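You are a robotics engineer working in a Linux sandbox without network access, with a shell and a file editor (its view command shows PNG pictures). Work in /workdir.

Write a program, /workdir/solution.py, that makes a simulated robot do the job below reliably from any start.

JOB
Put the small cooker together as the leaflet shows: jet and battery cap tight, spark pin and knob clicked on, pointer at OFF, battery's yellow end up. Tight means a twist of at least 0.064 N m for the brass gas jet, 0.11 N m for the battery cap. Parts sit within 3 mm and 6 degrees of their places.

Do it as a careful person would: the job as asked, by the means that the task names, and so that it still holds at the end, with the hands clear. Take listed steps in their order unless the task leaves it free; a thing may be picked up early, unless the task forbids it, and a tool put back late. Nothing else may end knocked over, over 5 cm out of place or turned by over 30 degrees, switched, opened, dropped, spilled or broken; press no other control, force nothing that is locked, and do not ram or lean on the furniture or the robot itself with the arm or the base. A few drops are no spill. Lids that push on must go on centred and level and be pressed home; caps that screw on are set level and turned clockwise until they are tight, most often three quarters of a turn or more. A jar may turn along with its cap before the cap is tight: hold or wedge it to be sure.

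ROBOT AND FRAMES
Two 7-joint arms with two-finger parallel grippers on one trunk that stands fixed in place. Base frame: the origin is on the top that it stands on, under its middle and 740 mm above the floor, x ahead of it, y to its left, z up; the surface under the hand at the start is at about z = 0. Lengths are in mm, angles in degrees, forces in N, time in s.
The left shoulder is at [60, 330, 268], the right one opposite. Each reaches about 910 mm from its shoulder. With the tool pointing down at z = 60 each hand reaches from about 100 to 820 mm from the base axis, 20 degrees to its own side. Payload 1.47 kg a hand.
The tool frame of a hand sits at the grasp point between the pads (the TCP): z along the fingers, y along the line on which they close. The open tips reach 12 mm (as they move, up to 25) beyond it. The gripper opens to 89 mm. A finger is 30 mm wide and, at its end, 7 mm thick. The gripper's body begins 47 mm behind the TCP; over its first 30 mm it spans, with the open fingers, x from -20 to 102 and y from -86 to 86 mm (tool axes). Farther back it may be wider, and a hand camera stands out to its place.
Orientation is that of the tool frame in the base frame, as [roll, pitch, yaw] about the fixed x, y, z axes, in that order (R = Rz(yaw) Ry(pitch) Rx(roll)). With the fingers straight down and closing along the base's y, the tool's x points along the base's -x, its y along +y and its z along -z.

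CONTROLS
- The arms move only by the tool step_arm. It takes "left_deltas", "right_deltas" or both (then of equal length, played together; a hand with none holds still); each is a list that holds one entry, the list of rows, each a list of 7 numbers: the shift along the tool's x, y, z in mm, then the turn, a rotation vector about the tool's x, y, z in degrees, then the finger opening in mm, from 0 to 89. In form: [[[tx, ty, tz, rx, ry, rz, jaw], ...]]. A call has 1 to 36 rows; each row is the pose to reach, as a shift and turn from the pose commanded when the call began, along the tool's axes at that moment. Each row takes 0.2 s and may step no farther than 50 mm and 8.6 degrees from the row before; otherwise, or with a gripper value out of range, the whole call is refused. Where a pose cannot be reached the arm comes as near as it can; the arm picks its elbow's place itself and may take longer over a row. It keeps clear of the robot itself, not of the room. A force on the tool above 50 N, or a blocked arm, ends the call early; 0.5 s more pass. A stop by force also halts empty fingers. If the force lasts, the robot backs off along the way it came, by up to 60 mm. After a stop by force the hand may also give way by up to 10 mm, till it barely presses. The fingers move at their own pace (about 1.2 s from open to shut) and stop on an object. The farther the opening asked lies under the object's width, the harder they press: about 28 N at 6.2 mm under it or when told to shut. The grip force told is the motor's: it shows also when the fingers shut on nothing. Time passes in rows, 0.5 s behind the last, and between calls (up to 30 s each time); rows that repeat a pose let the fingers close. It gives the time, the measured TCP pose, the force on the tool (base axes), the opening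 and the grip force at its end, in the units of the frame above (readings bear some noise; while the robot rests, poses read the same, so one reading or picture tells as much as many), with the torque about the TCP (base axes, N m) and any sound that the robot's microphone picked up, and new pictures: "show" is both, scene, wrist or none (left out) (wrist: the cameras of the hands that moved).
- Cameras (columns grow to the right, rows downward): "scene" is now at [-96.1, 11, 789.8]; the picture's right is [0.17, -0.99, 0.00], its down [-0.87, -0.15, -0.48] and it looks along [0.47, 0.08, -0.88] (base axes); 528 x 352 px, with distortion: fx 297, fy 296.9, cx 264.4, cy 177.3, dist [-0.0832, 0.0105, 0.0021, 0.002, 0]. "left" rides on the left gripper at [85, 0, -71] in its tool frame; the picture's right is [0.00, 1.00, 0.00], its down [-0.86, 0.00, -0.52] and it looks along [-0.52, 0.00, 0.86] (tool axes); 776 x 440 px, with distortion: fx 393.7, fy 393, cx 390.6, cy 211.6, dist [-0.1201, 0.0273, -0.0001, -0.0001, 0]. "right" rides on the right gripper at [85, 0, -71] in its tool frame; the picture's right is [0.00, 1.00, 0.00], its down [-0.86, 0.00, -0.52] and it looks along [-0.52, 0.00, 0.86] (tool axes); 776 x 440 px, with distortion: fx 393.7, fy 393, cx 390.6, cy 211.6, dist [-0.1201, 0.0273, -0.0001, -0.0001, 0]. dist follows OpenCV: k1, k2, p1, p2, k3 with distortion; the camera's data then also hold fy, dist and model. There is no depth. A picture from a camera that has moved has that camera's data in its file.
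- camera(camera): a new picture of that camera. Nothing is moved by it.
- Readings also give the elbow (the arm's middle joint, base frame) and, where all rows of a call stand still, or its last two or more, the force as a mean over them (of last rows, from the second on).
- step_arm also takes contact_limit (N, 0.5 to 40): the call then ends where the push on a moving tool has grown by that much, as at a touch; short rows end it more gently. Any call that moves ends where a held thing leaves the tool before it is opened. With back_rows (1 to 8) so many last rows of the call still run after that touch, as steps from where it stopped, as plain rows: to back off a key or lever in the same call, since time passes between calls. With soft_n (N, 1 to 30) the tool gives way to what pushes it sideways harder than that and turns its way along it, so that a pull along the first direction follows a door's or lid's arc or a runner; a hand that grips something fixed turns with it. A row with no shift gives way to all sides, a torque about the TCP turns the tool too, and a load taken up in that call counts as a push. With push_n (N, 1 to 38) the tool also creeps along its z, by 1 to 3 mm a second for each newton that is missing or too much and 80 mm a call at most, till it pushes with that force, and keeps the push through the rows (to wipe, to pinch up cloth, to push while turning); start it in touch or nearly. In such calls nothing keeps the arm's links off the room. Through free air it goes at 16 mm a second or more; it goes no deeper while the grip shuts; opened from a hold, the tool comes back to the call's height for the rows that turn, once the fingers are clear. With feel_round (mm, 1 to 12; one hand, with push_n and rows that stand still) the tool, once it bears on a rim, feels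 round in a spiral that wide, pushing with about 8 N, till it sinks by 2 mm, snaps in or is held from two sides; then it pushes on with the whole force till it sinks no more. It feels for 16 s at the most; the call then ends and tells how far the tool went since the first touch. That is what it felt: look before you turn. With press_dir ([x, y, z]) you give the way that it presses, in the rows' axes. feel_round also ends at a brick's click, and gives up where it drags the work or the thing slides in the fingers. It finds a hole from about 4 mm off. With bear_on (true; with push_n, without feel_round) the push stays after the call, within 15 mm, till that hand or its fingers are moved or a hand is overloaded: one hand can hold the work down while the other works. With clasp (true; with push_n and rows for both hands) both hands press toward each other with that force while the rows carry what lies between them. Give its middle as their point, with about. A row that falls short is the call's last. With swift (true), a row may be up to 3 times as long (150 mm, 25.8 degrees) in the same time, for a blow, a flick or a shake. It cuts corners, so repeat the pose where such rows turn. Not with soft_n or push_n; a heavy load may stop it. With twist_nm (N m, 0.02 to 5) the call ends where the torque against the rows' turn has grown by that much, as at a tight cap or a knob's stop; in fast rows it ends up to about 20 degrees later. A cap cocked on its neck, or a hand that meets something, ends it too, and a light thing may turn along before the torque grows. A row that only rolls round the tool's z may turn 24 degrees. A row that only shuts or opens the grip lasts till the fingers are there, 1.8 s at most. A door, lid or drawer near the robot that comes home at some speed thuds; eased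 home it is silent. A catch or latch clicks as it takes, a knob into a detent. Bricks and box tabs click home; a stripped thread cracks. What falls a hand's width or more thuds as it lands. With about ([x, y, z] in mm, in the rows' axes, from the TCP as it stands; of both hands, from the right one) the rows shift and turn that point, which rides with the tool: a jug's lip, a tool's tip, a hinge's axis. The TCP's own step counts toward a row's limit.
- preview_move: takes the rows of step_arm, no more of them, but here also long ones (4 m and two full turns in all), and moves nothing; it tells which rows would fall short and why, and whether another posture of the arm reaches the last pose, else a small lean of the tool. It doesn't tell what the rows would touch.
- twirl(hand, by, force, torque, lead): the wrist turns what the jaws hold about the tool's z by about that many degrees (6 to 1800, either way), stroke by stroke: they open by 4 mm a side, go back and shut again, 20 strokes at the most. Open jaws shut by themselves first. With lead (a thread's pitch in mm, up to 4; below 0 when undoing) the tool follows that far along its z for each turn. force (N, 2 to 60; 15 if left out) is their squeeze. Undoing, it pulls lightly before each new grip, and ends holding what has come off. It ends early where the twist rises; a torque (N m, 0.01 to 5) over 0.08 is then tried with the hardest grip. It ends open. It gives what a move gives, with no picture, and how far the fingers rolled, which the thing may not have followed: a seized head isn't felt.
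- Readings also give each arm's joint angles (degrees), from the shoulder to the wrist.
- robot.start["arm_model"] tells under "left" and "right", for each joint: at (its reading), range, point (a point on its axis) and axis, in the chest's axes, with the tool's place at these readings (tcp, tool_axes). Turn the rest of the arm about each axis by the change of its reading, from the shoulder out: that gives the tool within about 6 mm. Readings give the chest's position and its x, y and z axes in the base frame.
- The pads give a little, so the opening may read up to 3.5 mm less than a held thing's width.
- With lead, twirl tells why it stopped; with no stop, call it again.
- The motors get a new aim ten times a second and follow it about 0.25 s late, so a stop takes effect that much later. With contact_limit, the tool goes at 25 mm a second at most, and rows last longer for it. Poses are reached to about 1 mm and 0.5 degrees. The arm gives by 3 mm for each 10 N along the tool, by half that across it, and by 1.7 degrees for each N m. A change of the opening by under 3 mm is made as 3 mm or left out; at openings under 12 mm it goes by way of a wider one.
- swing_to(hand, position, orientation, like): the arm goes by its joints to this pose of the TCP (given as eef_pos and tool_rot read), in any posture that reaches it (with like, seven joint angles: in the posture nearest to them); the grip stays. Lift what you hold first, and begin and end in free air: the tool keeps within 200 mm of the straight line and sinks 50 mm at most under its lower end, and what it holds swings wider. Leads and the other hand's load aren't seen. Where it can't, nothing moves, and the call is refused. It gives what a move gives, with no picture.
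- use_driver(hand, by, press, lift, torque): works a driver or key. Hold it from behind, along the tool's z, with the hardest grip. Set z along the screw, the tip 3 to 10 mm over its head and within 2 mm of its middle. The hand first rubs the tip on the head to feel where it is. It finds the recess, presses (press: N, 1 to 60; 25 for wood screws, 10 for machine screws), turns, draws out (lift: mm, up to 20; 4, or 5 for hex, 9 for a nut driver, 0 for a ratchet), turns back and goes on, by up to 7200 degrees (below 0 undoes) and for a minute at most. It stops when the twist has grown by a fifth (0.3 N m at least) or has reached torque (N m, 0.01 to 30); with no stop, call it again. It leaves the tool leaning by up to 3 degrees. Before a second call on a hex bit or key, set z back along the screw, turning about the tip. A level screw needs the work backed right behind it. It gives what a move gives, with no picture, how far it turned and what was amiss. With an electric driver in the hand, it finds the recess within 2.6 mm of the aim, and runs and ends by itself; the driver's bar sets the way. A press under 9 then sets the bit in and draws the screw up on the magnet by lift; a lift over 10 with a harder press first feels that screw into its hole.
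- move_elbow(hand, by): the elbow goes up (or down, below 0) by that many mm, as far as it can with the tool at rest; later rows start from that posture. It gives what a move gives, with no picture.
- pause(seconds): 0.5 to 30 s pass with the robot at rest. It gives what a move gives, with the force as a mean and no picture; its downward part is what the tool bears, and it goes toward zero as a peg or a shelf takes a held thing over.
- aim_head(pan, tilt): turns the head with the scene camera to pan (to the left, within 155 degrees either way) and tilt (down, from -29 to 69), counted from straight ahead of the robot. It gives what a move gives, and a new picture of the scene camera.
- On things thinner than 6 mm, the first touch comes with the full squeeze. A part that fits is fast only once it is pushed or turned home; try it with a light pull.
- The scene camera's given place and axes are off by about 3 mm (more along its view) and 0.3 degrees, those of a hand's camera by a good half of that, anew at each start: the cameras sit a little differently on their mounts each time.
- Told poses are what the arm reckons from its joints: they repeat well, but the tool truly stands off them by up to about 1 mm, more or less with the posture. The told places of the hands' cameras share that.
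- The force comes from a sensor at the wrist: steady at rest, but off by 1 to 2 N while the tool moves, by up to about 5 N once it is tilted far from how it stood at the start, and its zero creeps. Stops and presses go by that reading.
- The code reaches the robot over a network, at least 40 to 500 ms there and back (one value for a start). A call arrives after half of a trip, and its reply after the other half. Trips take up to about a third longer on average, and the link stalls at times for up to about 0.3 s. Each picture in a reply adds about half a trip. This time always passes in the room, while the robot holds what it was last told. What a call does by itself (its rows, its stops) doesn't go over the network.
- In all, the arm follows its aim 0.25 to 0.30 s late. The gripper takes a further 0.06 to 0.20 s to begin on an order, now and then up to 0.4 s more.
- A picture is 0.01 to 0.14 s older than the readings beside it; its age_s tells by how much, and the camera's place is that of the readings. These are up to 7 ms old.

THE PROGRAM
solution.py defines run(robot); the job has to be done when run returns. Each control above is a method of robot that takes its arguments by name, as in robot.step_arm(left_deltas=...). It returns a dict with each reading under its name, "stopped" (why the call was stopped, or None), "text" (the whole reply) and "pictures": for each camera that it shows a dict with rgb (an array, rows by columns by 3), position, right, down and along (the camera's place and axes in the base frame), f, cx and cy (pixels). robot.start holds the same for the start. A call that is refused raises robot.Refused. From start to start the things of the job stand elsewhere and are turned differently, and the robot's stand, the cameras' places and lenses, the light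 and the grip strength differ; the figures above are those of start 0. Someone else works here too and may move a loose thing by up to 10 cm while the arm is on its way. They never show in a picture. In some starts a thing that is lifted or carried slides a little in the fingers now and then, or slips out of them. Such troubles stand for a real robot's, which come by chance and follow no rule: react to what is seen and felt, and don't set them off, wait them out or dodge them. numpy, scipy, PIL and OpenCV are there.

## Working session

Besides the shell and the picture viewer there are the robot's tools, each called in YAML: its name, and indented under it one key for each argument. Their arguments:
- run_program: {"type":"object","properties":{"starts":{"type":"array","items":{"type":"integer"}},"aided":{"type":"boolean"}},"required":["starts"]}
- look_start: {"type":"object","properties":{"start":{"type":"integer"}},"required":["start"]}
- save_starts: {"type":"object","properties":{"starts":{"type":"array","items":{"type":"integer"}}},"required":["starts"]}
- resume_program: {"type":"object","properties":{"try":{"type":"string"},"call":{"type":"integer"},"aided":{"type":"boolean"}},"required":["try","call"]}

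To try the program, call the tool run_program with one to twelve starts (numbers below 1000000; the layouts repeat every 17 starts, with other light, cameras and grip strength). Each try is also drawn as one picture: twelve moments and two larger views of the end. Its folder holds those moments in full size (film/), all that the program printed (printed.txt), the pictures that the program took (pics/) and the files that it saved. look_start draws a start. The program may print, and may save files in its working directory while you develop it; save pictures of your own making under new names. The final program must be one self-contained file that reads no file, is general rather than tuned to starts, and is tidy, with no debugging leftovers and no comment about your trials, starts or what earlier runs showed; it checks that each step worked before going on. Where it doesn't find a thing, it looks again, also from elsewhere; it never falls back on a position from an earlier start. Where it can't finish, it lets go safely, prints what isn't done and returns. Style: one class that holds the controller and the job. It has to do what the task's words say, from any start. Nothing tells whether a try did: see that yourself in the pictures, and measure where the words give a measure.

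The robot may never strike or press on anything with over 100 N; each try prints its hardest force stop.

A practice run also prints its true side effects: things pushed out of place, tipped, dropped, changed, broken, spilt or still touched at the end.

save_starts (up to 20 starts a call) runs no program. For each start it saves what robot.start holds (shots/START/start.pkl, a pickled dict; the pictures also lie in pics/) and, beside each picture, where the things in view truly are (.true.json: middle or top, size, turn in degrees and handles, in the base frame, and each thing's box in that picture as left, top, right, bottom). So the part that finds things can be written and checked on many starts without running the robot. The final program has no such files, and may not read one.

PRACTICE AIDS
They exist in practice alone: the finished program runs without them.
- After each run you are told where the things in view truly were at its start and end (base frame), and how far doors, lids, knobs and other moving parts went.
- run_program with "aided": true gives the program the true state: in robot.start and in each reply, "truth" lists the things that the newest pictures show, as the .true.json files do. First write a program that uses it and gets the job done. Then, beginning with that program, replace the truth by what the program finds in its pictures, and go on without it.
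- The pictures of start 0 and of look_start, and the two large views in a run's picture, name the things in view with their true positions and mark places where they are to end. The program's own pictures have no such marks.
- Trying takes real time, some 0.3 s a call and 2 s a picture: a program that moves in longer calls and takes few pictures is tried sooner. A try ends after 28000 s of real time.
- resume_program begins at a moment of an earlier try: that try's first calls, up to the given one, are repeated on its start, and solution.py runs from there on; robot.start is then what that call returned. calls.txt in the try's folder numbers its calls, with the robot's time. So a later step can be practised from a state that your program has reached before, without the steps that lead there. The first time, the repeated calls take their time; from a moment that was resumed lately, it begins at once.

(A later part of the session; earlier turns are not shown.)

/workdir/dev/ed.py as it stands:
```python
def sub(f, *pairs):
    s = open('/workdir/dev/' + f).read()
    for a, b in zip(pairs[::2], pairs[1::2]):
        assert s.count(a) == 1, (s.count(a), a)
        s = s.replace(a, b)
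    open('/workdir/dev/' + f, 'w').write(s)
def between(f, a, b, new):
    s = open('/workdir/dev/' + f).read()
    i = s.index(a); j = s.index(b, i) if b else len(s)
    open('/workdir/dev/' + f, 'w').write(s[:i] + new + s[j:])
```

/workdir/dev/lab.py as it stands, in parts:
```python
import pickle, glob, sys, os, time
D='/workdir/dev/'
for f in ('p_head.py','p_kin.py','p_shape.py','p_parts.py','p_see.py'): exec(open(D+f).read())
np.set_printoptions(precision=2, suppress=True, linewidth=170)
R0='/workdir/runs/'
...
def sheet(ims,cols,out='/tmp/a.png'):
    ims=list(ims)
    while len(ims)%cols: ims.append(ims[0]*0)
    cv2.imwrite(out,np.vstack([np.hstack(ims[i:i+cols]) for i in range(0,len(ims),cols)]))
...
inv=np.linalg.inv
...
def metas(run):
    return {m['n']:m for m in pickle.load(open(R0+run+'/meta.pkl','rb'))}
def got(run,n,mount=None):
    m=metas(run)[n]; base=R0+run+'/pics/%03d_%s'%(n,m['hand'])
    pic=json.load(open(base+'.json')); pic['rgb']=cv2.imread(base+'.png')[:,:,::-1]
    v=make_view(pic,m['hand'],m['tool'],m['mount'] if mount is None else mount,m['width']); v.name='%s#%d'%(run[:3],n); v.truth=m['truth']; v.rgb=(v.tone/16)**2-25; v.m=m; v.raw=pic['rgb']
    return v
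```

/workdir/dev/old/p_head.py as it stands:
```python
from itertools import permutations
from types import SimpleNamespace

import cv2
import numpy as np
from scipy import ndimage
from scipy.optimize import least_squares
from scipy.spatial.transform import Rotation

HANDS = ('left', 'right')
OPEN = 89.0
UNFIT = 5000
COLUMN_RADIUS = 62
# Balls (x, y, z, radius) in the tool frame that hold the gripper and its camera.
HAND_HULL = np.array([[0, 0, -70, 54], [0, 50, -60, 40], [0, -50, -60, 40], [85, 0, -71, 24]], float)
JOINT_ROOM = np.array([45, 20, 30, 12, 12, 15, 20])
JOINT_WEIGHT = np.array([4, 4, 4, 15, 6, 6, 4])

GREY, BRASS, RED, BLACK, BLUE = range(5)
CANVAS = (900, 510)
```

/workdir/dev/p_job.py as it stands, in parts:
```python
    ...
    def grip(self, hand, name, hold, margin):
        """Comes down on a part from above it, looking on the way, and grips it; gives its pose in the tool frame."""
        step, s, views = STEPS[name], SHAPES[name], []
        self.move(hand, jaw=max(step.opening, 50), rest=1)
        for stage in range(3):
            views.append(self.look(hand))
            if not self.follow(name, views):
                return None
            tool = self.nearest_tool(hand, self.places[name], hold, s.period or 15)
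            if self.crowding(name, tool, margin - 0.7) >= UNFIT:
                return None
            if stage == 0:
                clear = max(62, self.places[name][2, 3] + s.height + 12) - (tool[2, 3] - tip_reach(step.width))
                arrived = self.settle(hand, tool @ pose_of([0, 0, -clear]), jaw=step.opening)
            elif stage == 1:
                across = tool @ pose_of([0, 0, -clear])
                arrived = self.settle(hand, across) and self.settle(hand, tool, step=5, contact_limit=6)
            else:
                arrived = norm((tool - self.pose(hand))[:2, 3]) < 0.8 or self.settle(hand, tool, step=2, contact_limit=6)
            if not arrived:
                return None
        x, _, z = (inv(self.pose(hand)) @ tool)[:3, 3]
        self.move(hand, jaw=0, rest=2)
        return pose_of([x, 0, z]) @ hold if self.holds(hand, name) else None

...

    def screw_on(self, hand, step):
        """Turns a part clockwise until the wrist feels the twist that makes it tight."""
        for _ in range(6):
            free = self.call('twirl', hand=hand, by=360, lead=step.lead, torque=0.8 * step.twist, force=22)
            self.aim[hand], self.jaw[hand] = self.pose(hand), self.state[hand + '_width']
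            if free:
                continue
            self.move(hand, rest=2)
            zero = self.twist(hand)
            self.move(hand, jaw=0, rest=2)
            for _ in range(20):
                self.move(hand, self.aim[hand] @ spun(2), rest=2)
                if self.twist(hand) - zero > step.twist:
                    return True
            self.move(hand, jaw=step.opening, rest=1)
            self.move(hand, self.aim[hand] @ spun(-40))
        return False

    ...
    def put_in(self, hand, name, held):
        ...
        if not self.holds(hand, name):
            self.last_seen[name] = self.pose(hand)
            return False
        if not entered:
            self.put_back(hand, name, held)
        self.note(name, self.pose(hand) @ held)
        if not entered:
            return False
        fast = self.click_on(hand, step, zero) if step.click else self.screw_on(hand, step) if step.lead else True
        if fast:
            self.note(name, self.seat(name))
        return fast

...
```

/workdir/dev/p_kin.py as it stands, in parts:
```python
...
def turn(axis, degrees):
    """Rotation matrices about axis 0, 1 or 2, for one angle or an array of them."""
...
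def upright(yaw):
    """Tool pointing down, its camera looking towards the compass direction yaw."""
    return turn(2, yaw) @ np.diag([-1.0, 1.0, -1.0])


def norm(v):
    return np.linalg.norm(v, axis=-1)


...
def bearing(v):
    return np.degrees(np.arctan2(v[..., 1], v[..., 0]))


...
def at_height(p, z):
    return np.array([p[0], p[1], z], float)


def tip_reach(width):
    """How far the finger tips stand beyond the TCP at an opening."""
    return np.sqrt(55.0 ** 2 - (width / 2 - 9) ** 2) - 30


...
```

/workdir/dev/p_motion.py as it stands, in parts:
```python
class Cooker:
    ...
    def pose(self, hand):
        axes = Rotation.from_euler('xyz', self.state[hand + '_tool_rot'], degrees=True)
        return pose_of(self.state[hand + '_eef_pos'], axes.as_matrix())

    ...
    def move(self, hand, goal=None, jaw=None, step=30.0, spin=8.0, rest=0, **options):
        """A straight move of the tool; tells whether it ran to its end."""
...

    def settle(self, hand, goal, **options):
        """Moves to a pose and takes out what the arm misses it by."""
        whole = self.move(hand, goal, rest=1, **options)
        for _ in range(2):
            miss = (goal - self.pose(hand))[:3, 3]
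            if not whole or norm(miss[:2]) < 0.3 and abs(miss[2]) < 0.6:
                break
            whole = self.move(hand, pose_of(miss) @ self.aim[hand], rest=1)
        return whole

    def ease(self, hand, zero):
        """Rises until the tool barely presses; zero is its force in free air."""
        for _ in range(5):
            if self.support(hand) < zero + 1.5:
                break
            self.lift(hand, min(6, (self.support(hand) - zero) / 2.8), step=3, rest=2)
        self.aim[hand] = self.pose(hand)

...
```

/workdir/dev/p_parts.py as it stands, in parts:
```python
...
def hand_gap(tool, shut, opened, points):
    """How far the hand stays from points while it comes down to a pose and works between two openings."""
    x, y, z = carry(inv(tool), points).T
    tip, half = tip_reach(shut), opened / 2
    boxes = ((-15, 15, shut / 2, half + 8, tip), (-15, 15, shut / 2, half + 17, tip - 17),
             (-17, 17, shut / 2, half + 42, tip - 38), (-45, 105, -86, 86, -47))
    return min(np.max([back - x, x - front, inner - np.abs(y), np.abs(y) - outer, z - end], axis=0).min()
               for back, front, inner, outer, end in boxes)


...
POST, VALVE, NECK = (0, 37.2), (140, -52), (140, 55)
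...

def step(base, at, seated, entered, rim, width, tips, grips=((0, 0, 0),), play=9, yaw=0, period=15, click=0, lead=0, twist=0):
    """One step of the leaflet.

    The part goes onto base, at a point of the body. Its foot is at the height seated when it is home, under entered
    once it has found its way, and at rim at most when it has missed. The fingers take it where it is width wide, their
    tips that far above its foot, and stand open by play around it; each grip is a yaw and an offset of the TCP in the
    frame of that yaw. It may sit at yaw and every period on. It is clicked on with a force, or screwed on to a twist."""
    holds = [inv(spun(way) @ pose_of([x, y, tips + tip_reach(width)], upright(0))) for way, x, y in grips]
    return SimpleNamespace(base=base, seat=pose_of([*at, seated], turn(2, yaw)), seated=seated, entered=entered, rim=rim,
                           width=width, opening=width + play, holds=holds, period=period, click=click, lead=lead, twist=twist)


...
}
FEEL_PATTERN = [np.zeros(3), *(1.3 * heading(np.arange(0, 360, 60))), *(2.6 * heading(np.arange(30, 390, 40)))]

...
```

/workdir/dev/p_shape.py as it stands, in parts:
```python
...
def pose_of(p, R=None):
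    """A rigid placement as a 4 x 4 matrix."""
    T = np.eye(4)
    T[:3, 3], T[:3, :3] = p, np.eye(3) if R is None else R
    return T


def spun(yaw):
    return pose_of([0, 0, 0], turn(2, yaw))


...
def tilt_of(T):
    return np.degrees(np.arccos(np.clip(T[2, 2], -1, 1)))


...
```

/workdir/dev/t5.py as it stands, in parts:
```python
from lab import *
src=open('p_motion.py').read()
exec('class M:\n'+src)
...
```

```bash
cd /workdir/dev; python3 - <<'EOF'
from ed import *
between('p_motion.py',"    def settle(","    def ease(",'''    def settle(self, hand, goal, **options):
        """Moves to a pose and takes out what the arm misses it by, if that is more than its joints stick."""
        whole = self.move(hand, goal, rest=1, **options)
        miss = (goal - self.pose(hand))[:3, 3]
        if whole and (norm(miss[:2]) > 0.9 or abs(miss[2]) > 1.2):
            self.aim[hand] = pose_of(-0.8 * miss) @ goal
            whole = self.move(hand, goal, rest=1)
        return whole

''')
sub('p_parts.py',"(-17, 17, shut / 2, half + 42, tip - 38), (-45, 105, -86, 86, -47))","(-15, 15, shut / 2, half + 27, tip - 38), (-17, 17, shut / 2, half + 42, tip - 46), (-45, 105, -86, 86, -47))")
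between('p_parts.py',"def step(","FEEL_PATTERN",'''def step(base, at, seated, entered, rim, width, tips, turns=(0,), offsets=((0, 0), (7, 0), (-7, 0)), play=9,
         yaw=0, period=15, click=0, lead=0, twist=0):
    """One step of the leaflet.

    The part goes onto base, at a point of the body, turned by yaw and any number of periods. Its foot is at the height
    seated when it is home, under entered once it has found its way, and at rim at most when it has missed. The fingers
    take it where it is width wide, with their tips that far above its foot, and stand open by play around it; the hand
    has one of the turns against it and one of the offsets. It may need a force to click on, or have a thread."""
    holds = [inv(spun(way) @ pose_of([x, y, tips + tip_reach(width)], upright(0))) for x, y in offsets for way in turns]
    return SimpleNamespace(base=base, seat=pose_of([*at, seated], turn(2, yaw)), seated=seated, entered=entered, rim=rim,
                           width=width, opening=width + play, holds=holds, period=period, click=click, lead=lead, twist=twist)


STEPS = {
    'jet': step('well', (0, 0), 57, 62.5, 65, 14.7, 3, [30], [(x, 0) for x in (0, 5, -5, 10, -10)], lead=1, twist=0.1),
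    'spark pin': step('well', POST, 50, 56, 62, 11.9, 11, [0], [(-11.5, 0)], play=5.5, yaw=90, period=360, click=20),
    'burner cup': step('well', (0, 0), 50, 53, 77, 58, 29),
    'drip ring': step('well', (0, 0), 70, 73, 77, 4.5, 5, [0], [(0, 68), (0, -68)]),
    'flame ring': step('burner cup', (0, 0), 84, 87.5, 92, 57.5, 10),
    'crown': step('flame ring', (0, 0), 96, 99, 104, 37.6, 9),
    'collar': step('valve', VALVE, 70, 73.5, 91, 52, 2, play=8),
    'knob': step('valve', VALVE, 79.7, 85, 91, 12.1, 13, [0, 180], yaw=90, period=360, click=22),
    'battery': step('neck', NECK, 40, 50, 77, 13.9, 38),
    'battery cap': step('neck', NECK, 70, 77.5, 91, 32.5, 12, lead=2, twist=0.17),
    'pot stand': step('drip ring', (0, 0), 70, 75, 83, 4.6, 40, [45], [(45, 0), (-45, 0)], play=12, period=90),
}
''')
sub('p_job.py','''                across = tool @ pose_of([0, 0, -clear])
                arrived = self.settle(hand, across) and self.settle(hand, tool, step=5, contact_limit=6)
''','''                across = tool @ pose_of([0, 0, -clear])
                arrived = norm((across - self.aim[hand])[:3, 3]) < 2 or self.move(hand, across)
                arrived = arrived and self.settle(hand, tool, step=5, contact_limit=6)
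''',"[:2, 3]) < 0.8 or self.settle","[:2, 3]) < 1.2 or self.settle",
'''    def screw_on(self, hand, step):
        """Turns a part clockwise until the wrist feels the twist that makes it tight."""
''','''    def screw_on(self, hand, step, held):
        """Turns a part clockwise until the wrist feels the twist that makes it tight."""
        part = self.pose(hand) @ held
        centred = pose_of(at_height(part[:3, 3], part[2, 3] + step.holds[0][2, 3]), upright(bearing(-self.aim[hand][:, 0])))
        if norm(held[:2, 3]) > 1.2 or tilt_of(held @ step.holds[0]) > 2.5:
            self.move(hand, jaw=step.opening, rest=1)
            self.settle(hand, centred, step=3, spin=3)
''',"self.screw_on(hand, step) if","self.screw_on(hand, step, held) if",
"tilt_of(held @ step.holds[0])","tilt_of(inv(step.holds[0]) @ held)")
sub('lab.py',"base=R0+run+'/pics/%03d_%s'%(n,m['hand'])","ns=sorted(metas(run)); fs=sorted((f[:-4] for f in glob.glob(R0+run+'/pics/*.png') if 'scene' not in f),key=lambda f:int(os.path.basename(f).split('_')[0])); base=fs[len(fs)-len(ns)+ns.index(n)]")
EOF
cat > pv <<'EOF'
#!/usr/bin/env python3
# pv RUN cols scale n...
import sys; sys.path.insert(0,'/workdir/dev')
from lab import *
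run=os.path.basename(glob.glob(R0+sys.argv[1]+'*')[0]); ims=[]
for n in sys.argv[4:]:
    v=got(run,int(n)); im=cv2.resize(v.raw[:,:,::-1],None,fx=float(sys.argv[3]),fy=float(sys.argv[3]),interpolation=cv2.INTER_AREA); cv2.putText(im,v.name,(4,14),0,0.5,(0,0,255),1); ims.append(im)
sheet(ims,int(sys.argv[2]))
EOF
./mk /workdir/runs/028_start5/state_jet.pkl; sed -n 70,72p ../runs/028_start5/calls.txt
```

```text
70 132.3 s step_arm
71 132.7 s camera
72 152.8 s swing_to
```

resume_program:
  try: "028_start5"
  call: 71
  aided: true

```text
start 5: the program ran to its end; ended at 788 s after 322 calls; force stops 0; side effects: none; picture: runs/031_start5/film.png
truly, at the start (base frame, mm): small cooker body middle [312.0, 97.0, 45.0], turned -15.0 degrees; burner cup middle [124.0, 553.0, 21.0], turned -43.0 degrees; drip ring middle [387.0, -180.0, 10.0], turned -85.0 degrees; brass flame ring middle [253.0, 432.0, 14.0], turned -90.0 degrees; burner crown middle [253.0, 358.0, 13.0], turned -90.0 degrees; round pot stand middle [398.0, 440.0, 29.0], turned -90.0 degrees; knob collar middle [222.0, -142.0, 9.0], turned 87.0 degrees; ignition battery middle [442.0, -291.0, 29.0], turned -85.0 degrees; brass gas jet middle [302.0, -303.0, 14.0], turned 95.0 degrees; spark pin middle [372.0, -297.0, 26.0], turned 95.0 degrees; flame knob middle [254.0, -255.0, 18.0], turned 13.0 degrees; battery cap middle [238.0, -309.0, 17.0], turned 95.0 degrees; fittings tray middle [335.0, -215.0, 9.0], turned -85.0 degrees; leaflet middle [628.0, 145.0, 133.0], turned -91.0 degrees; burner tray middle [353.0, 440.0, 7.0], turned -90.0 degrees
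truly, at the end (base frame, mm): small cooker body middle [312.0, 97.0, 45.0], turned -15.0 degrees; burner cup middle [124.0, 553.0, 21.0], turned -43.0 degrees; drip ring middle [387.0, -180.0, 10.0], turned -85.0 degrees; brass flame ring middle [253.0, 432.0, 14.0], turned -90.0 degrees; burner crown middle [253.0, 358.0, 13.0], turned -90.0 degrees; round pot stand middle [398.0, 440.0, 29.0], turned -90.0 degrees; knob collar middle [222.0, -142.0, 9.0], turned 87.0 degrees; ignition battery middle [442.0, -291.0, 29.0], turned -85.0 degrees; brass gas jet middle [257.0, 112.0, 66.0], turned -30.0 degrees; spark pin middle [273.0, 172.0, 76.0], turned 145.0 degrees; flame knob middle [254.0, -255.0, 18.0], turned 13.0 degrees; battery cap middle [238.0, -309.0, 17.0], turned 95.0 degrees; burner tray middle [353.0, 440.0, 7.0], turned -90.0 degrees; fittings tray middle [335.0, -215.0, 9.0], turned -85.0 degrees; leaflet middle [628.0, 145.0, 133.0], turned -91.0 degrees
jet tries 2 felt 0
Stopped: the spark pin would not go into its place. Not done: spark pin, burner cup, drip ring, flame ring, crown, collar, knob, battery, battery cap, pot stand.
done 1 calls 393 real 930
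```

```bash
cd /workdir; sed -n '18,110p' runs/031_start5/log.txt | cut -c1-190
```

```text
   #82 t152 r step_ [ 302.8 -302.6  190.3] yaw-55 tilt0 F [ 0.1 -0.1 -0.2] Tz0.00 w24.1     
  plan jet margin 0.8 ('right', array([-5.,  0., 28.]), 'cost 238') 0.3s
   #83 t155 r swing [ 367.2 -266.1  167.9] yaw-107 tilt0 F [ 0.1 -0.1  0.1] Tz-0.01 w24.1     [ 14 -27  -2 153  -1  54 -60]
   #84 t157 r step_ [ 367.  -266.3  167.9] yaw-107 tilt0 F [-0.1 -0.1  0.2] Tz-0.01 w50.0     
   #85 look
  see jet 0.70 True [ 365.1 -270.5    2.5] yaw43.1 tilt0.0 err [ 0.1  0.5 -1.5] yaw0.1 truetilt 0 [85]
   #86 t159 r step_ [ 366.7 -265.6   87.1] yaw-107 tilt0 F [0.1 0.  0. ] Tz0.00 w24.1     
   #87 look
  see jet 0.71 True [ 365.2 -270.7    2.6] yaw42.8 tilt0.0 err [ 0.2  0.3 -1.4] yaw-0.2 truetilt 0 [85, 87]
   #88 t164 r step_ [ 367.1 -265.5   30.4] yaw-107 tilt0 F [ 0.1 -0.1  0.1] Tz0.00 w24.1 {'contact_limit': 6}    
   #89 look
  see jet 0.72 True [ 365.1 -271.2    1.8] yaw43.0 tilt0.0 err [ 0.1 -0.2 -2.2] yaw0.0 truetilt 0 [85, 87, 89]
   #90 t166 r step_ [ 367.2 -265.5   30.5] yaw-107 tilt0 F [ 0.4 -0.1  0.1] Tz0.01 w14.8     
  grip jet True
   #91 t168 r step_ [ 366.8 -265.7   47. ] yaw-107 tilt0 F [ 0.   0.1 -0.2] Tz0.00 w14.8 {'contact_limit': 10}    
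   #92 t174 r step_ [ 363.  -276.9  168.8] yaw73 tilt0 F [ 0.1 -0.1 -0.1] Tz0.00 w14.8     
   #93 t176 r swing [258.4 109.  168.1] yaw119 tilt0 F [ 0.2  0.3 -0.1] Tz0.01 w14.8     [ 39   7  28 120  -4  54 129]
   #94 t178 r step_ [259.2 108.3 168.3] yaw119 tilt0 F [0.1 0.  0.1] Tz0.00 w14.8     
   #95 look
  held jet [-6.7 -0.  29. ] was [-6.   0.  28.6] lean [-0.  -0.2 -0. ] err [-0.   1.1 -2.6] yaw-0.6 truetilt 0
  see body 0.75 True [257.1 112.2  -1.4] yaw-15.5 tilt0.0 err [ 0.7  0.3 -1.4] yaw-0.5 truetilt 0 [95]
  seat jet [257.1 112.2  57. ] body-based [257.1 112.2  55.6] true [256.5 111.9  57. ]
   #96 t181 r step_ [259.9 106.6 118. ] yaw119 tilt0 F [-0.2  0.1  0.1] Tz0.00 w14.8 {'contact_limit': 8}    
   #97 look
  held jet [-6.8  0.  29.1] was [-6.7 -0.  29. ] lean [-0.1  0.5  0. ] err [-0.4  0.4 -2.2] yaw-0.6 truetilt 0
  see body 0.75 True [257.  112.   -1.4] yaw-15.4 tilt0.0 err [ 0.6  0.1 -1.4] yaw-0.4 truetilt 0 [95, 97]
  seat jet [257. 112.  57.] body-based [257.  112.   55.6] true [256.5 111.9  57. ]
   #98 t184 r step_ [260.3 106.1  98.3] yaw119 tilt0 F [ 0.1  0.1 -0.2] Tz0.01 w14.8 {'contact_limit': 8}    
   #99 t187 r step_ [259.9 106.5  86.5] yaw119 tilt0 F [ 0.4  1.3 -2.2] Tz0.01 w14.8 {'contact_limit': 2.5} STOP ommanded pose now lies on the row's line, as far along as the tool got   
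  enter jet True foot 57.4 calls 1
   #100 t189 r step_ [260.5 105.6  87.9] yaw119 tilt0 F [0.1 0.  0.1] Tz0.00 w24.1     
   #101 t191 r step_ [256.9 111.7  86.3] yaw119 tilt0 F [ 0.1 -0.1  0.1] Tz0.00 w24.1     
   #102 t218 r twirl [257.  111.6  85.6] yaw119 tilt0 F [ 0.  -0.1  0.1] Tz0.00 w24.1 {'by': 360, 'lead': 1, 'torque': 0.08000000000000002, 'force': 22}   rolled 360.0 
   #103 t246 r twirl [257.1 111.4  84.8] yaw119 tilt0 F [-0.1  0.   0.1] Tz-0.01 w24.1 {'by': 360, 'lead': 1, 'torque': 0.08000000000000002, 'force': 22}   rolled 360.0 
   #104 t280 r twirl [256.8 111.8  83.3] yaw-177 tilt1 F [0.  0.1 0. ] Tz-0.01 w24.1 {'by': 360, 'lead': 1, 'torque': 0.08000000000000002, 'force': 22} STOP the twist at the wrist rose to th
   #105 t282 r step_ [256.8 111.8  83.3] yaw-177 tilt1 F [ 0.   0.  -0.1] Tz0.00 w24.1     
   #106 t284 r step_ [256.8 111.8  83.2] yaw-177 tilt1 F [0.  0.1 0. ] Tz-0.02 w14.8     
   #107 t285 r step_ [256.8 111.8  83.2] yaw-179 tilt1 F [ 0.1 -0.1  0.2] Tz0.06 w14.8     
   #108 t287 r step_ [256.8 111.8  83.2] yaw180 tilt1 F [0.4 0.  0.5] Tz0.06 w14.8     
   #109 t288 r step_ [256.7 111.8  83.2] yaw178 tilt1 F [0.  0.2 0.1] Tz0.21 w15.1     
   #110 t290 r step_ [256.7 111.8  83.2] yaw177 tilt1 F [-0.1  0.   0. ] Tz-0.01 w24.5     
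   #111 t291 r step_ [256.9 111.5 103.7] yaw177 tilt1 F [-0.1  0.  -0.1] Tz-0.01 w24.1     
   #112 t293 r step_ [256.1 111.8 190.1] yaw177 tilt1 F [ 0.   0.  -0.1] Tz-0.01 w24.1     
   #113 t295 r step_ [256.1 111.9 190.3] yaw177 tilt1 F [0.  0.  0.1] Tz0.00 w88.9     
   #114 look
  see jet 0.65 True [257.2 111.4  55.4] yaw-27.8 tilt0.0 err [ 0.2 -0.6 -1.6] yaw2.2 truetilt 0 [114]
  home jet True [  0.3  -0.5  -0.2  -0.   -0.  -12.4]
STEP spark pin call 114 real 330
  plan spark pin margin 0.8 ('right', array([-11.5,   0. ,  35.9]), 'cost 495') 0.1s
   #115 t298 l swing [360.5 448.6 300.2] yaw45 tilt0 F [ 0.  -1.  -0.7] Tz0.00 w88.9     [ -18  -30   -3  133   -2   77 -155]
   #116 t300 r swing [ 364.6 -306.2  175.8] yaw75 tilt0 F [-0.3  0.1  0.1] Tz0.00 w88.9     [  6 -30  -1 153  -1  56 110]
   #117 t301 r step_ [ 365.1 -306.   176. ] yaw75 tilt0 F [-0.1  0.2  0.1] Tz-0.01 w50.0     
   #118 look
  see spark pin 0.48 True [ 372.3 -297.4    3.9] yaw-0.0 tilt0.0 err [ 0.3 -0.4 -0.1] yaw0.0 truetilt 0 [118]
   #119 t304 r step_ [ 369.  -308.7   86.8] yaw75 tilt0 F [ 0.2 -0.1  0.4] Tz0.00 w16.9     
   #120 look
  see spark pin 0.63 True [ 372.4 -296.8    2.7] yaw-0.0 tilt0.0 err [ 0.4  0.2 -1.3] yaw-0.0 truetilt 0 [118, 120]
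   #121 t308 r step_ [ 369.  -308.1   38.3] yaw75 tilt0 F [0.2 0.2 0.3] Tz0.00 w16.9 {'contact_limit': 6}    
   #122 look
  see spark pin 0.62 True [ 372.7 -295.9    1.4] yaw0.0 tilt0.0 err [ 0.7  1.1 -2.6] yaw0.0 truetilt 0 [118, 120, 122]
   #123 t310 r step_ [ 369.9 -306.9   37.4] yaw75 tilt0 F [0.  0.  0.2] Tz0.00 w16.9 {'contact_limit': 6}    
   #124 t312 r step_ [ 369.9 -306.9   37.4] yaw75 tilt0 F [0.3 0.  0.1] Tz0.00 w11.5     
  grip spark pin True
   #125 t314 r step_ [ 370.1 -306.8   53.6] yaw75 tilt0 F [ 0.   0.  -0.2] Tz-0.02 w11.5 {'contact_limit': 10}    
   #126 t317 r step_ [ 361.7 -295.9  175.9] yaw0 tilt0 F [ 0.3 -0.2  0.1] Tz0.00 w11.5     
   refused 127 swing_to it found no way there; nothing moved
   #128 t319 r swing [379.6 -76.9 201.8] yaw39 tilt5 F [ 0.  -0.1  0. ] Tz0.00 w11.5     [ 27 -10   9 133   8  57 173]
   #129 t321 r swing [262.9 137.8 176.3] yaw75 tilt0 F [0.1 0.1 0.1] Tz0.00 w11.5     [ 70  11  -4 113   1  57 172]
   #130 t322 r step_ [264.3 137.4 175.9] yaw75 tilt0 F [ 0.2 -0.1 -0.1] Tz0.00 w11.5     
   #131 look
  held spark pin [10.1 -0.  49.6] was [-11.3   0.   36. ] lean [ 0.  14.7 -0. ] err [ -3.9 -14.1 -15.7] yaw-0.0 truetilt 0
  see body 0.76 True [257.  111.6  -1.2] yaw-15.3 tilt0.0 err [ 0.6  0.8 -1.2] yaw-0.3 truetilt 0 [131]
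  seat spark pin [266.9 147.5  50. ] body-based [266.8 147.5  48.8] true [266.1 146.8  50. ]
   #132 t326 r step_ [265.9 144.6 136.6] yaw74 tilt15 F [0.  0.1 0. ] Tz0.01 w11.5 {'contact_limit': 8}    
   #133 look
  held spark pin [10.1 -0.  49.7] was [10.1 -0.  49.6] lean [ 0.1 -0.2 -0. ] err [ -2.3  -9.8 -19. ] yaw0.0 truetilt 15
  see body 0.74 True [257.  111.8  -1.3] yaw-15.4 tilt0.0 err [ 0.5  0.9 -1.3] yaw-0.4 truetilt 0 [131, 133]
  seat spark pin [266.8 147.7  50. ] body-based [266.8 147.7  48.7] true [266.1 146.8  50. ]
   #134 t329 r step_ [266.3 145.2 116.4] yaw74 tilt15 F [0.  0.  0.4] Tz0.01 w11.5 {'contact_limit': 8}    
   #135 t332 r step_ [265.8 145.1 105.6] yaw74 tilt15 F [ 0.  -0.1  0.6] Tz0.01 w11.5 {'contact_limit': 2.5} STOP ommanded pose now lies on the row's line, as far along as the tool got   
  enter spark pin True foot 55.0 calls 1
   #136 t335 r step_ [267.4 149.7 101.3] yaw74 tilt15 F [-2.8 -7.3 17.4] Tz0.01 w11.5 {'push_n': 20}    
   #137 t337 r step_ [267.4 149.8 101.3] yaw74 tilt15 F [-0.5 -1.9  8.2] Tz0.02 w11.5     
   #138 t339 r step_ [267.4 149.8 101.4] yaw74 tilt15 F [1.  1.2 2.9] Tz0.01 w11.5     
   #139 t340 r step_ [267.4 149.8 101.4] yaw74 tilt15 F [1.5 2.3 1.1] Tz0.01 w11.5     
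   #140 t342 r step_ [267.5 149.8 101.6] yaw74 tilt15 F [ 1.1  3.5 -1.7] Tz0.01 w11.5     
   #141 t344 r step_ [267.4 149.8 101.5] yaw74 tilt15 F [1.6 2.8 0.8] Tz0.00 w11.5     
   #142 t347 r step_ [267.5 150.1 101.3] yaw74 tilt14 F [ -6.8 -17.4  26.9] Tz0.02 w11.5 {'push_n': 28}    
   #143 t349 r step_ [267.5 150.1 101.3] yaw74 tilt14 F [ -4.2 -11.4  16.1] Tz0.02 w11.5     
   #144 t351 r step_ [267.5 150.4 101.5] yaw74 tilt14 F [-1.1 -4.6  4.8] Tz0.00 w11.5     
   #145 t352 r step_ [268.2 151.2 101.6] yaw74 tilt14 F [0.2 0.1 0.4] Tz0.01 w11.5     
   #146 t354 r step_ [267.7 151.1 103.6] yaw74 tilt14 F [0.1 0.1 0. ] Tz0.00 w11.5     
   #147 t356 r step_ [267.8 151.  102.3] yaw74 tilt14 F [ 0.2  0.  -0.1] Tz0.01 w11.5     
```

```bash
cd /workdir/dev; ls; cat mk; cat p_head.py p_kin.py p_shape.py
```

```text
base.py
debug.py
e1.py
ed.py
exp.py
geo.py
kin.py
lab.py
last
mk
mounts.pkl
old
old_lab.py
old_see.py
p_head.py
p_job.py
p_kin.py
p_motion.py
p_parts.py
p_see.py
p_shape.py
pv
sheet.py
t1.py
t10.py
t11.py
t12.py
t13.py
t14.py
t15.py
t16.py
t17.py
t18.py
t2.py
t3.py
t4.py
t5.py
t6.py
t7.py
t8.py
t9.py
#!/bin/bash
# mk [final | RESUME_PKL [STOP_AT]]
cd /workdir; cat dev/p_head.py dev/p_kin.py dev/p_shape.py dev/p_parts.py dev/p_see.py dev/p_motion.py dev/p_job.py > solution.py
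if [ "$1" != final ]; then cat dev/debug.py >> solution.py; echo "RESUME='$1'; STOP_AT='$2'" >> solution.py; fi
python3 -m py_compile solution.py; python3 -m pyflakes solution.py 2>/dev/null | head
from itertools import permutations
from types import SimpleNamespace

import cv2
import numpy as np
from numpy.linalg import inv
from scipy.spatial.transform import Rotation

HANDS = ('left', 'right')
OPEN = 89.0
UNFIT = 5000
COLUMN_RADIUS = 62
# Balls (x, y, z, radius) in the tool frame that hold the gripper and its camera.
HAND_HULL = np.array([[0, 0, -70, 54], [0, 50, -60, 40], [0, -50, -60, 40], [85, 0, -71, 24]], float)
JOINT_ROOM = np.array([45, 20, 30, 12, 12, 15, 20])
JOINT_WEIGHT = np.array([4, 4, 4, 15, 6, 6, 4])

GREY, BRASS, RED, BLACK, BLUE, MIRROR = range(6)
CANVAS = (900, 510)

# Heights of a tray's floor, of the cooker's deck, and of a part's foot while it is carried.
TRAY_FLOOR, DECK, CARRY = 4, 70, 140
# Where a camera looks straight down from: first all over the table, then closer for what is still missing.
SURVEY = [(x, y, 420) for y, row in ((480, (220, 400)), (190, (400, 230)), (-380, (230, 400)), (-90, (400, 230))) for x in row]
CLOSE_LOOKS = [(x, y, 290) for y in range(-560, 700, 190) for x in (250, 420)]
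DOWNWARD = np.array([[0, 1, 0], [1, 0, 0], [0, 0, -1]], float)


# ---------------------------------------------------------------- geometry

def turn(axis, degrees):
    """Rotation matrices about axis 0, 1 or 2, for one angle or an array of them."""
    a = np.radians(np.asarray(degrees, float))
    i, j = (axis + 1) % 3, (axis + 2) % 3
    m = np.zeros(a.shape + (3, 3))
    m[..., axis, axis] = 1
    m[..., i, i] = m[..., j, j] = np.cos(a)
    m[..., j, i], m[..., i, j] = np.sin(a), -np.sin(a)
    return m


def upright(yaw):
    """Tool pointing down, its camera looking towards the compass direction yaw."""
    return turn(2, yaw) @ np.diag([-1.0, 1.0, -1.0])


def norm(v):
    return np.linalg.norm(v, axis=-1)


def unit(v):
    return v / norm(v)[..., None]


def wrap(degrees, period=360):
    return (degrees + period / 2) % period - period / 2


def bearing(v):
    return np.degrees(np.arctan2(v[..., 1], v[..., 0]))


def heading(degrees):
    return turn(2, degrees)[..., 0]


def at_height(p, z):
    return np.array([p[0], p[1], z], float)


def tip_reach(width):
    """How far the finger tips stand beyond the TCP at an opening."""
    return np.sqrt(55.0 ** 2 - (width / 2 - 9) ** 2) - 30


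# ---------------------------------------------------------------- arm kinematics

def arm_model(start, hand):
    """Link vectors of an arm with all joints at zero, where its axes run z, y, z, y, z, y, z."""
    m = start['arm_model'][hand]
    origin, chest = np.array(start['chest position']), np.array(start['chest axes']).T
    R, t, points, axes = chest, origin, [], []
    for point, axis, angle in zip(np.array(m['point']), unit(np.array(m['axis'])), m['at']):
        points.append(R @ point + t)
        axes.append(R @ axis)
        back = Rotation.from_rotvec(-axis * angle, degrees=True).as_matrix()
        t, R = t + R @ (point - back @ point), R @ back
    flat = np.array([1, 0, 1])
    return SimpleNamespace(
        sign=np.sign(np.sum(axes, axis=1)), limits=np.array(m['range']), shoulder=points[0],
        upper=(points[3] - points[0]) * flat, fore=(points[4] - points[3]) * flat,
        hand=(R @ m['tcp'] + t - points[4]) * flat, tool=R @ np.array(m['tool_axes']).T)


def forward(arm, q):
    """TCP, tool axes, elbow and wrist for one posture or an array of them."""
    q = np.moveaxis(q * arm.sign, -1, 0)
    R3 = turn(2, q[0]) @ turn(1, q[1]) @ turn(2, q[2])
    R4 = R3 @ turn(1, q[3])
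    R6 = R4 @ turn(2, q[4]) @ turn(1, q[5])
    elbow = arm.shoulder + R3 @ arm.upper
    wrist = elbow + R4 @ arm.fore
    return wrist + R6 @ arm.hand, R6 @ turn(2, q[6]) @ arm.tool, elbow, wrist


def postures(arm, tool):
    """The postures within the joint limits that reach a pose, sampled over the last joint."""
    q7 = np.arange(-171.0, 172, 3)
    R6 = tool[:3, :3] @ arm.tool.T @ turn(2, -q7)
    span = tool[:3, 3] - R6 @ arm.hand - arm.shoulder
    u, a, b = unit(span), norm(arm.upper), norm(arm.fore)
    found = []
    with np.errstate(invalid='ignore', divide='ignore'):
        q4 = np.degrees(np.arccos((norm(span) ** 2 - a * a - b * b) / (2 * a * b)))
        q4 += bearing(arm.upper[::-2]) - bearing(arm.fore[::-2])
        lean = bearing((arm.upper + turn(1, q4) @ arm.fore)[:, ::-2])
        along = np.sum(u * R6[:, :, 1], axis=1)
        across = R6[:, :, 1] - along[:, None] * u
        c = (-along / np.tan(np.radians(q4 - lean)) / norm(across))[:, None]
        for elbow_side in (1, -1):
            v = c * unit(across) + elbow_side * np.sqrt(1 - c * c) * np.cross(u, unit(across))
            R3 = np.stack([v, np.cross(u, v), u], -1) @ turn(1, -lean)
            M = (R3 @ turn(1, q4)).transpose(0, 2, 1) @ R6
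            q5, q6 = np.arctan2(-M[:, 0, 1], M[:, 1, 1]), np.arctan2(-M[:, 2, 0], M[:, 2, 2])
            for s in (1, -1):
                q1, q3 = np.arctan2(s * R3[:, 1, 2], s * R3[:, 0, 2]), np.arctan2(s * R3[:, 2, 1], -s * R3[:, 2, 0])
                q = np.degrees([q1, s * np.arccos(R3[:, 2, 2]), q3, np.radians(q4), q5, q6, np.radians(q7)])
                found.append(q.T * arm.sign)
        q = np.vstack(found)
        return q[np.all((q > arm.limits[:, 0] + 3) & (q < arm.limits[:, 1] - 3), axis=1)]



def change(a, b):
    """Cost of going from one posture to others; changing over the wrist tips what the hand holds."""
    return 0.3 * np.abs(b - a).max(-1) + 120 * (np.round(a[..., 4] / 180) != np.round(b[..., 4] / 180))

# ---------------------------------------------------------------- shapes

def pose_of(p, R=None):
    """A rigid placement as a 4 x 4 matrix."""
    T = np.eye(4)
    T[:3, 3], T[:3, :3] = p, np.eye(3) if R is None else R
    return T


def spun(yaw):
    return pose_of([0, 0, 0], turn(2, yaw))


def raised(T, by):
    return pose_of([0, 0, by]) @ T


def tilt_of(T):
    return np.degrees(np.arccos(np.clip(T[2, 2], -1, 1)))


def carry(T, points):
    return points @ T[:3, :3].T + T[:3, 3]


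def loft(hoops, paint, spacing=3.0, trust=1.0):
    """A closed surface through rings of points, with sample points along its edges and the trust that they earn."""
    a = np.asarray(hoops, float)
    b, d = np.roll(a, -1, 1), np.roll(a, -1, 0)
    c = np.roll(b, -1, 0)
    normal = np.cross(c - a, d - b)
    normal *= np.sign(np.sum(normal * (a - a.mean((0, 1)))))
    area = norm(normal) / 2
    normal /= 2 * area[..., None] + 1e-9
    start, run = np.stack([a, a]).reshape(-1, 3), np.stack([b - a, d - a]).reshape(-1, 3)
    sides = np.stack([np.stack([normal, np.roll(normal, 1, axis)], -2) for axis in (0, 1)]).reshape(-1, 2, 3)
    count = np.ceil(norm(run) / spacing - 1e-6).astype(int) * np.all(norm(sides) > 0.5, axis=1)
    edge = np.repeat(np.arange(len(count)), count)
    share = (np.arange(len(edge)) - np.repeat(count.cumsum() - count, count) + 0.5) / count[edge]
    faces = area > 1e-3
    return dict(quads=np.stack([a, b, c, d], -2)[faces], normals=normal[faces], areas=area[faces],
                paints=np.full(faces.sum(), paint), points=start[edge] + run[edge] * share[:, None],
                tangents=unit(run[edge]), sides=sides[edge], lengths=norm(run[edge]) / count[edge],
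                trust=np.full(len(edge), trust))


def rings(profile, at=(0, 0), corners=48, spread=(0, 0)):
    """Rings from (radius, height) pairs; spread draws their quarters apart into rounded rectangles."""
    r, z = np.array(profile, float).T[..., None, None]
    way = heading((np.arange(corners) + 0.5) * 360 / corners)
    return np.sign(way) * [*spread, 0] + [*at, 0] + r * way / np.cos(np.pi / corners) + z * [0, 0, 1]


def lathe(profile, paint=GREY, **placing):
    return loft(rings(profile, **placing), paint)


def plate(outline, thickness, paint, yaw=0, hub=None):
    """An upright plate from (x, z) pairs, all of which can be seen from its hub."""
    x, z = np.array(outline, float).T
    face = np.stack([x, 0 * x, z], -1)
    middle = 0 * face + (face.mean(0) if hub is None else [hub[0], 0, hub[1]])
    half = np.array([0, thickness / 2, 0])
    return loft(np.array([middle - half, face - half, face + half, middle + half]) @ turn(2, yaw).T, paint)


def shape(*pieces, period=0):
    """One shape from pieces. Unless it is round, period is the turn after which it looks the same."""
    s = SimpleNamespace(**{key: np.concatenate([piece[key] for piece in pieces]) for key in pieces[0]})
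    s.crease = np.sum(s.sides[:, 0] * s.sides[:, 1], axis=1) < 0.88
    s.middle = (s.points.min(0) + s.points.max(0)) / 2
    s.radius, s.height = norm(s.points - s.middle).max(), s.points[:, 2].max()
    s.period, s.step = period, np.clip(s.radius / 22, 2.5, 9)
    s.yaws = np.arange(0, period or 1, 75 * s.step / s.radius)
    s.core = shape(pieces[0]) if period and len(pieces) > 1 else s
    return s
```

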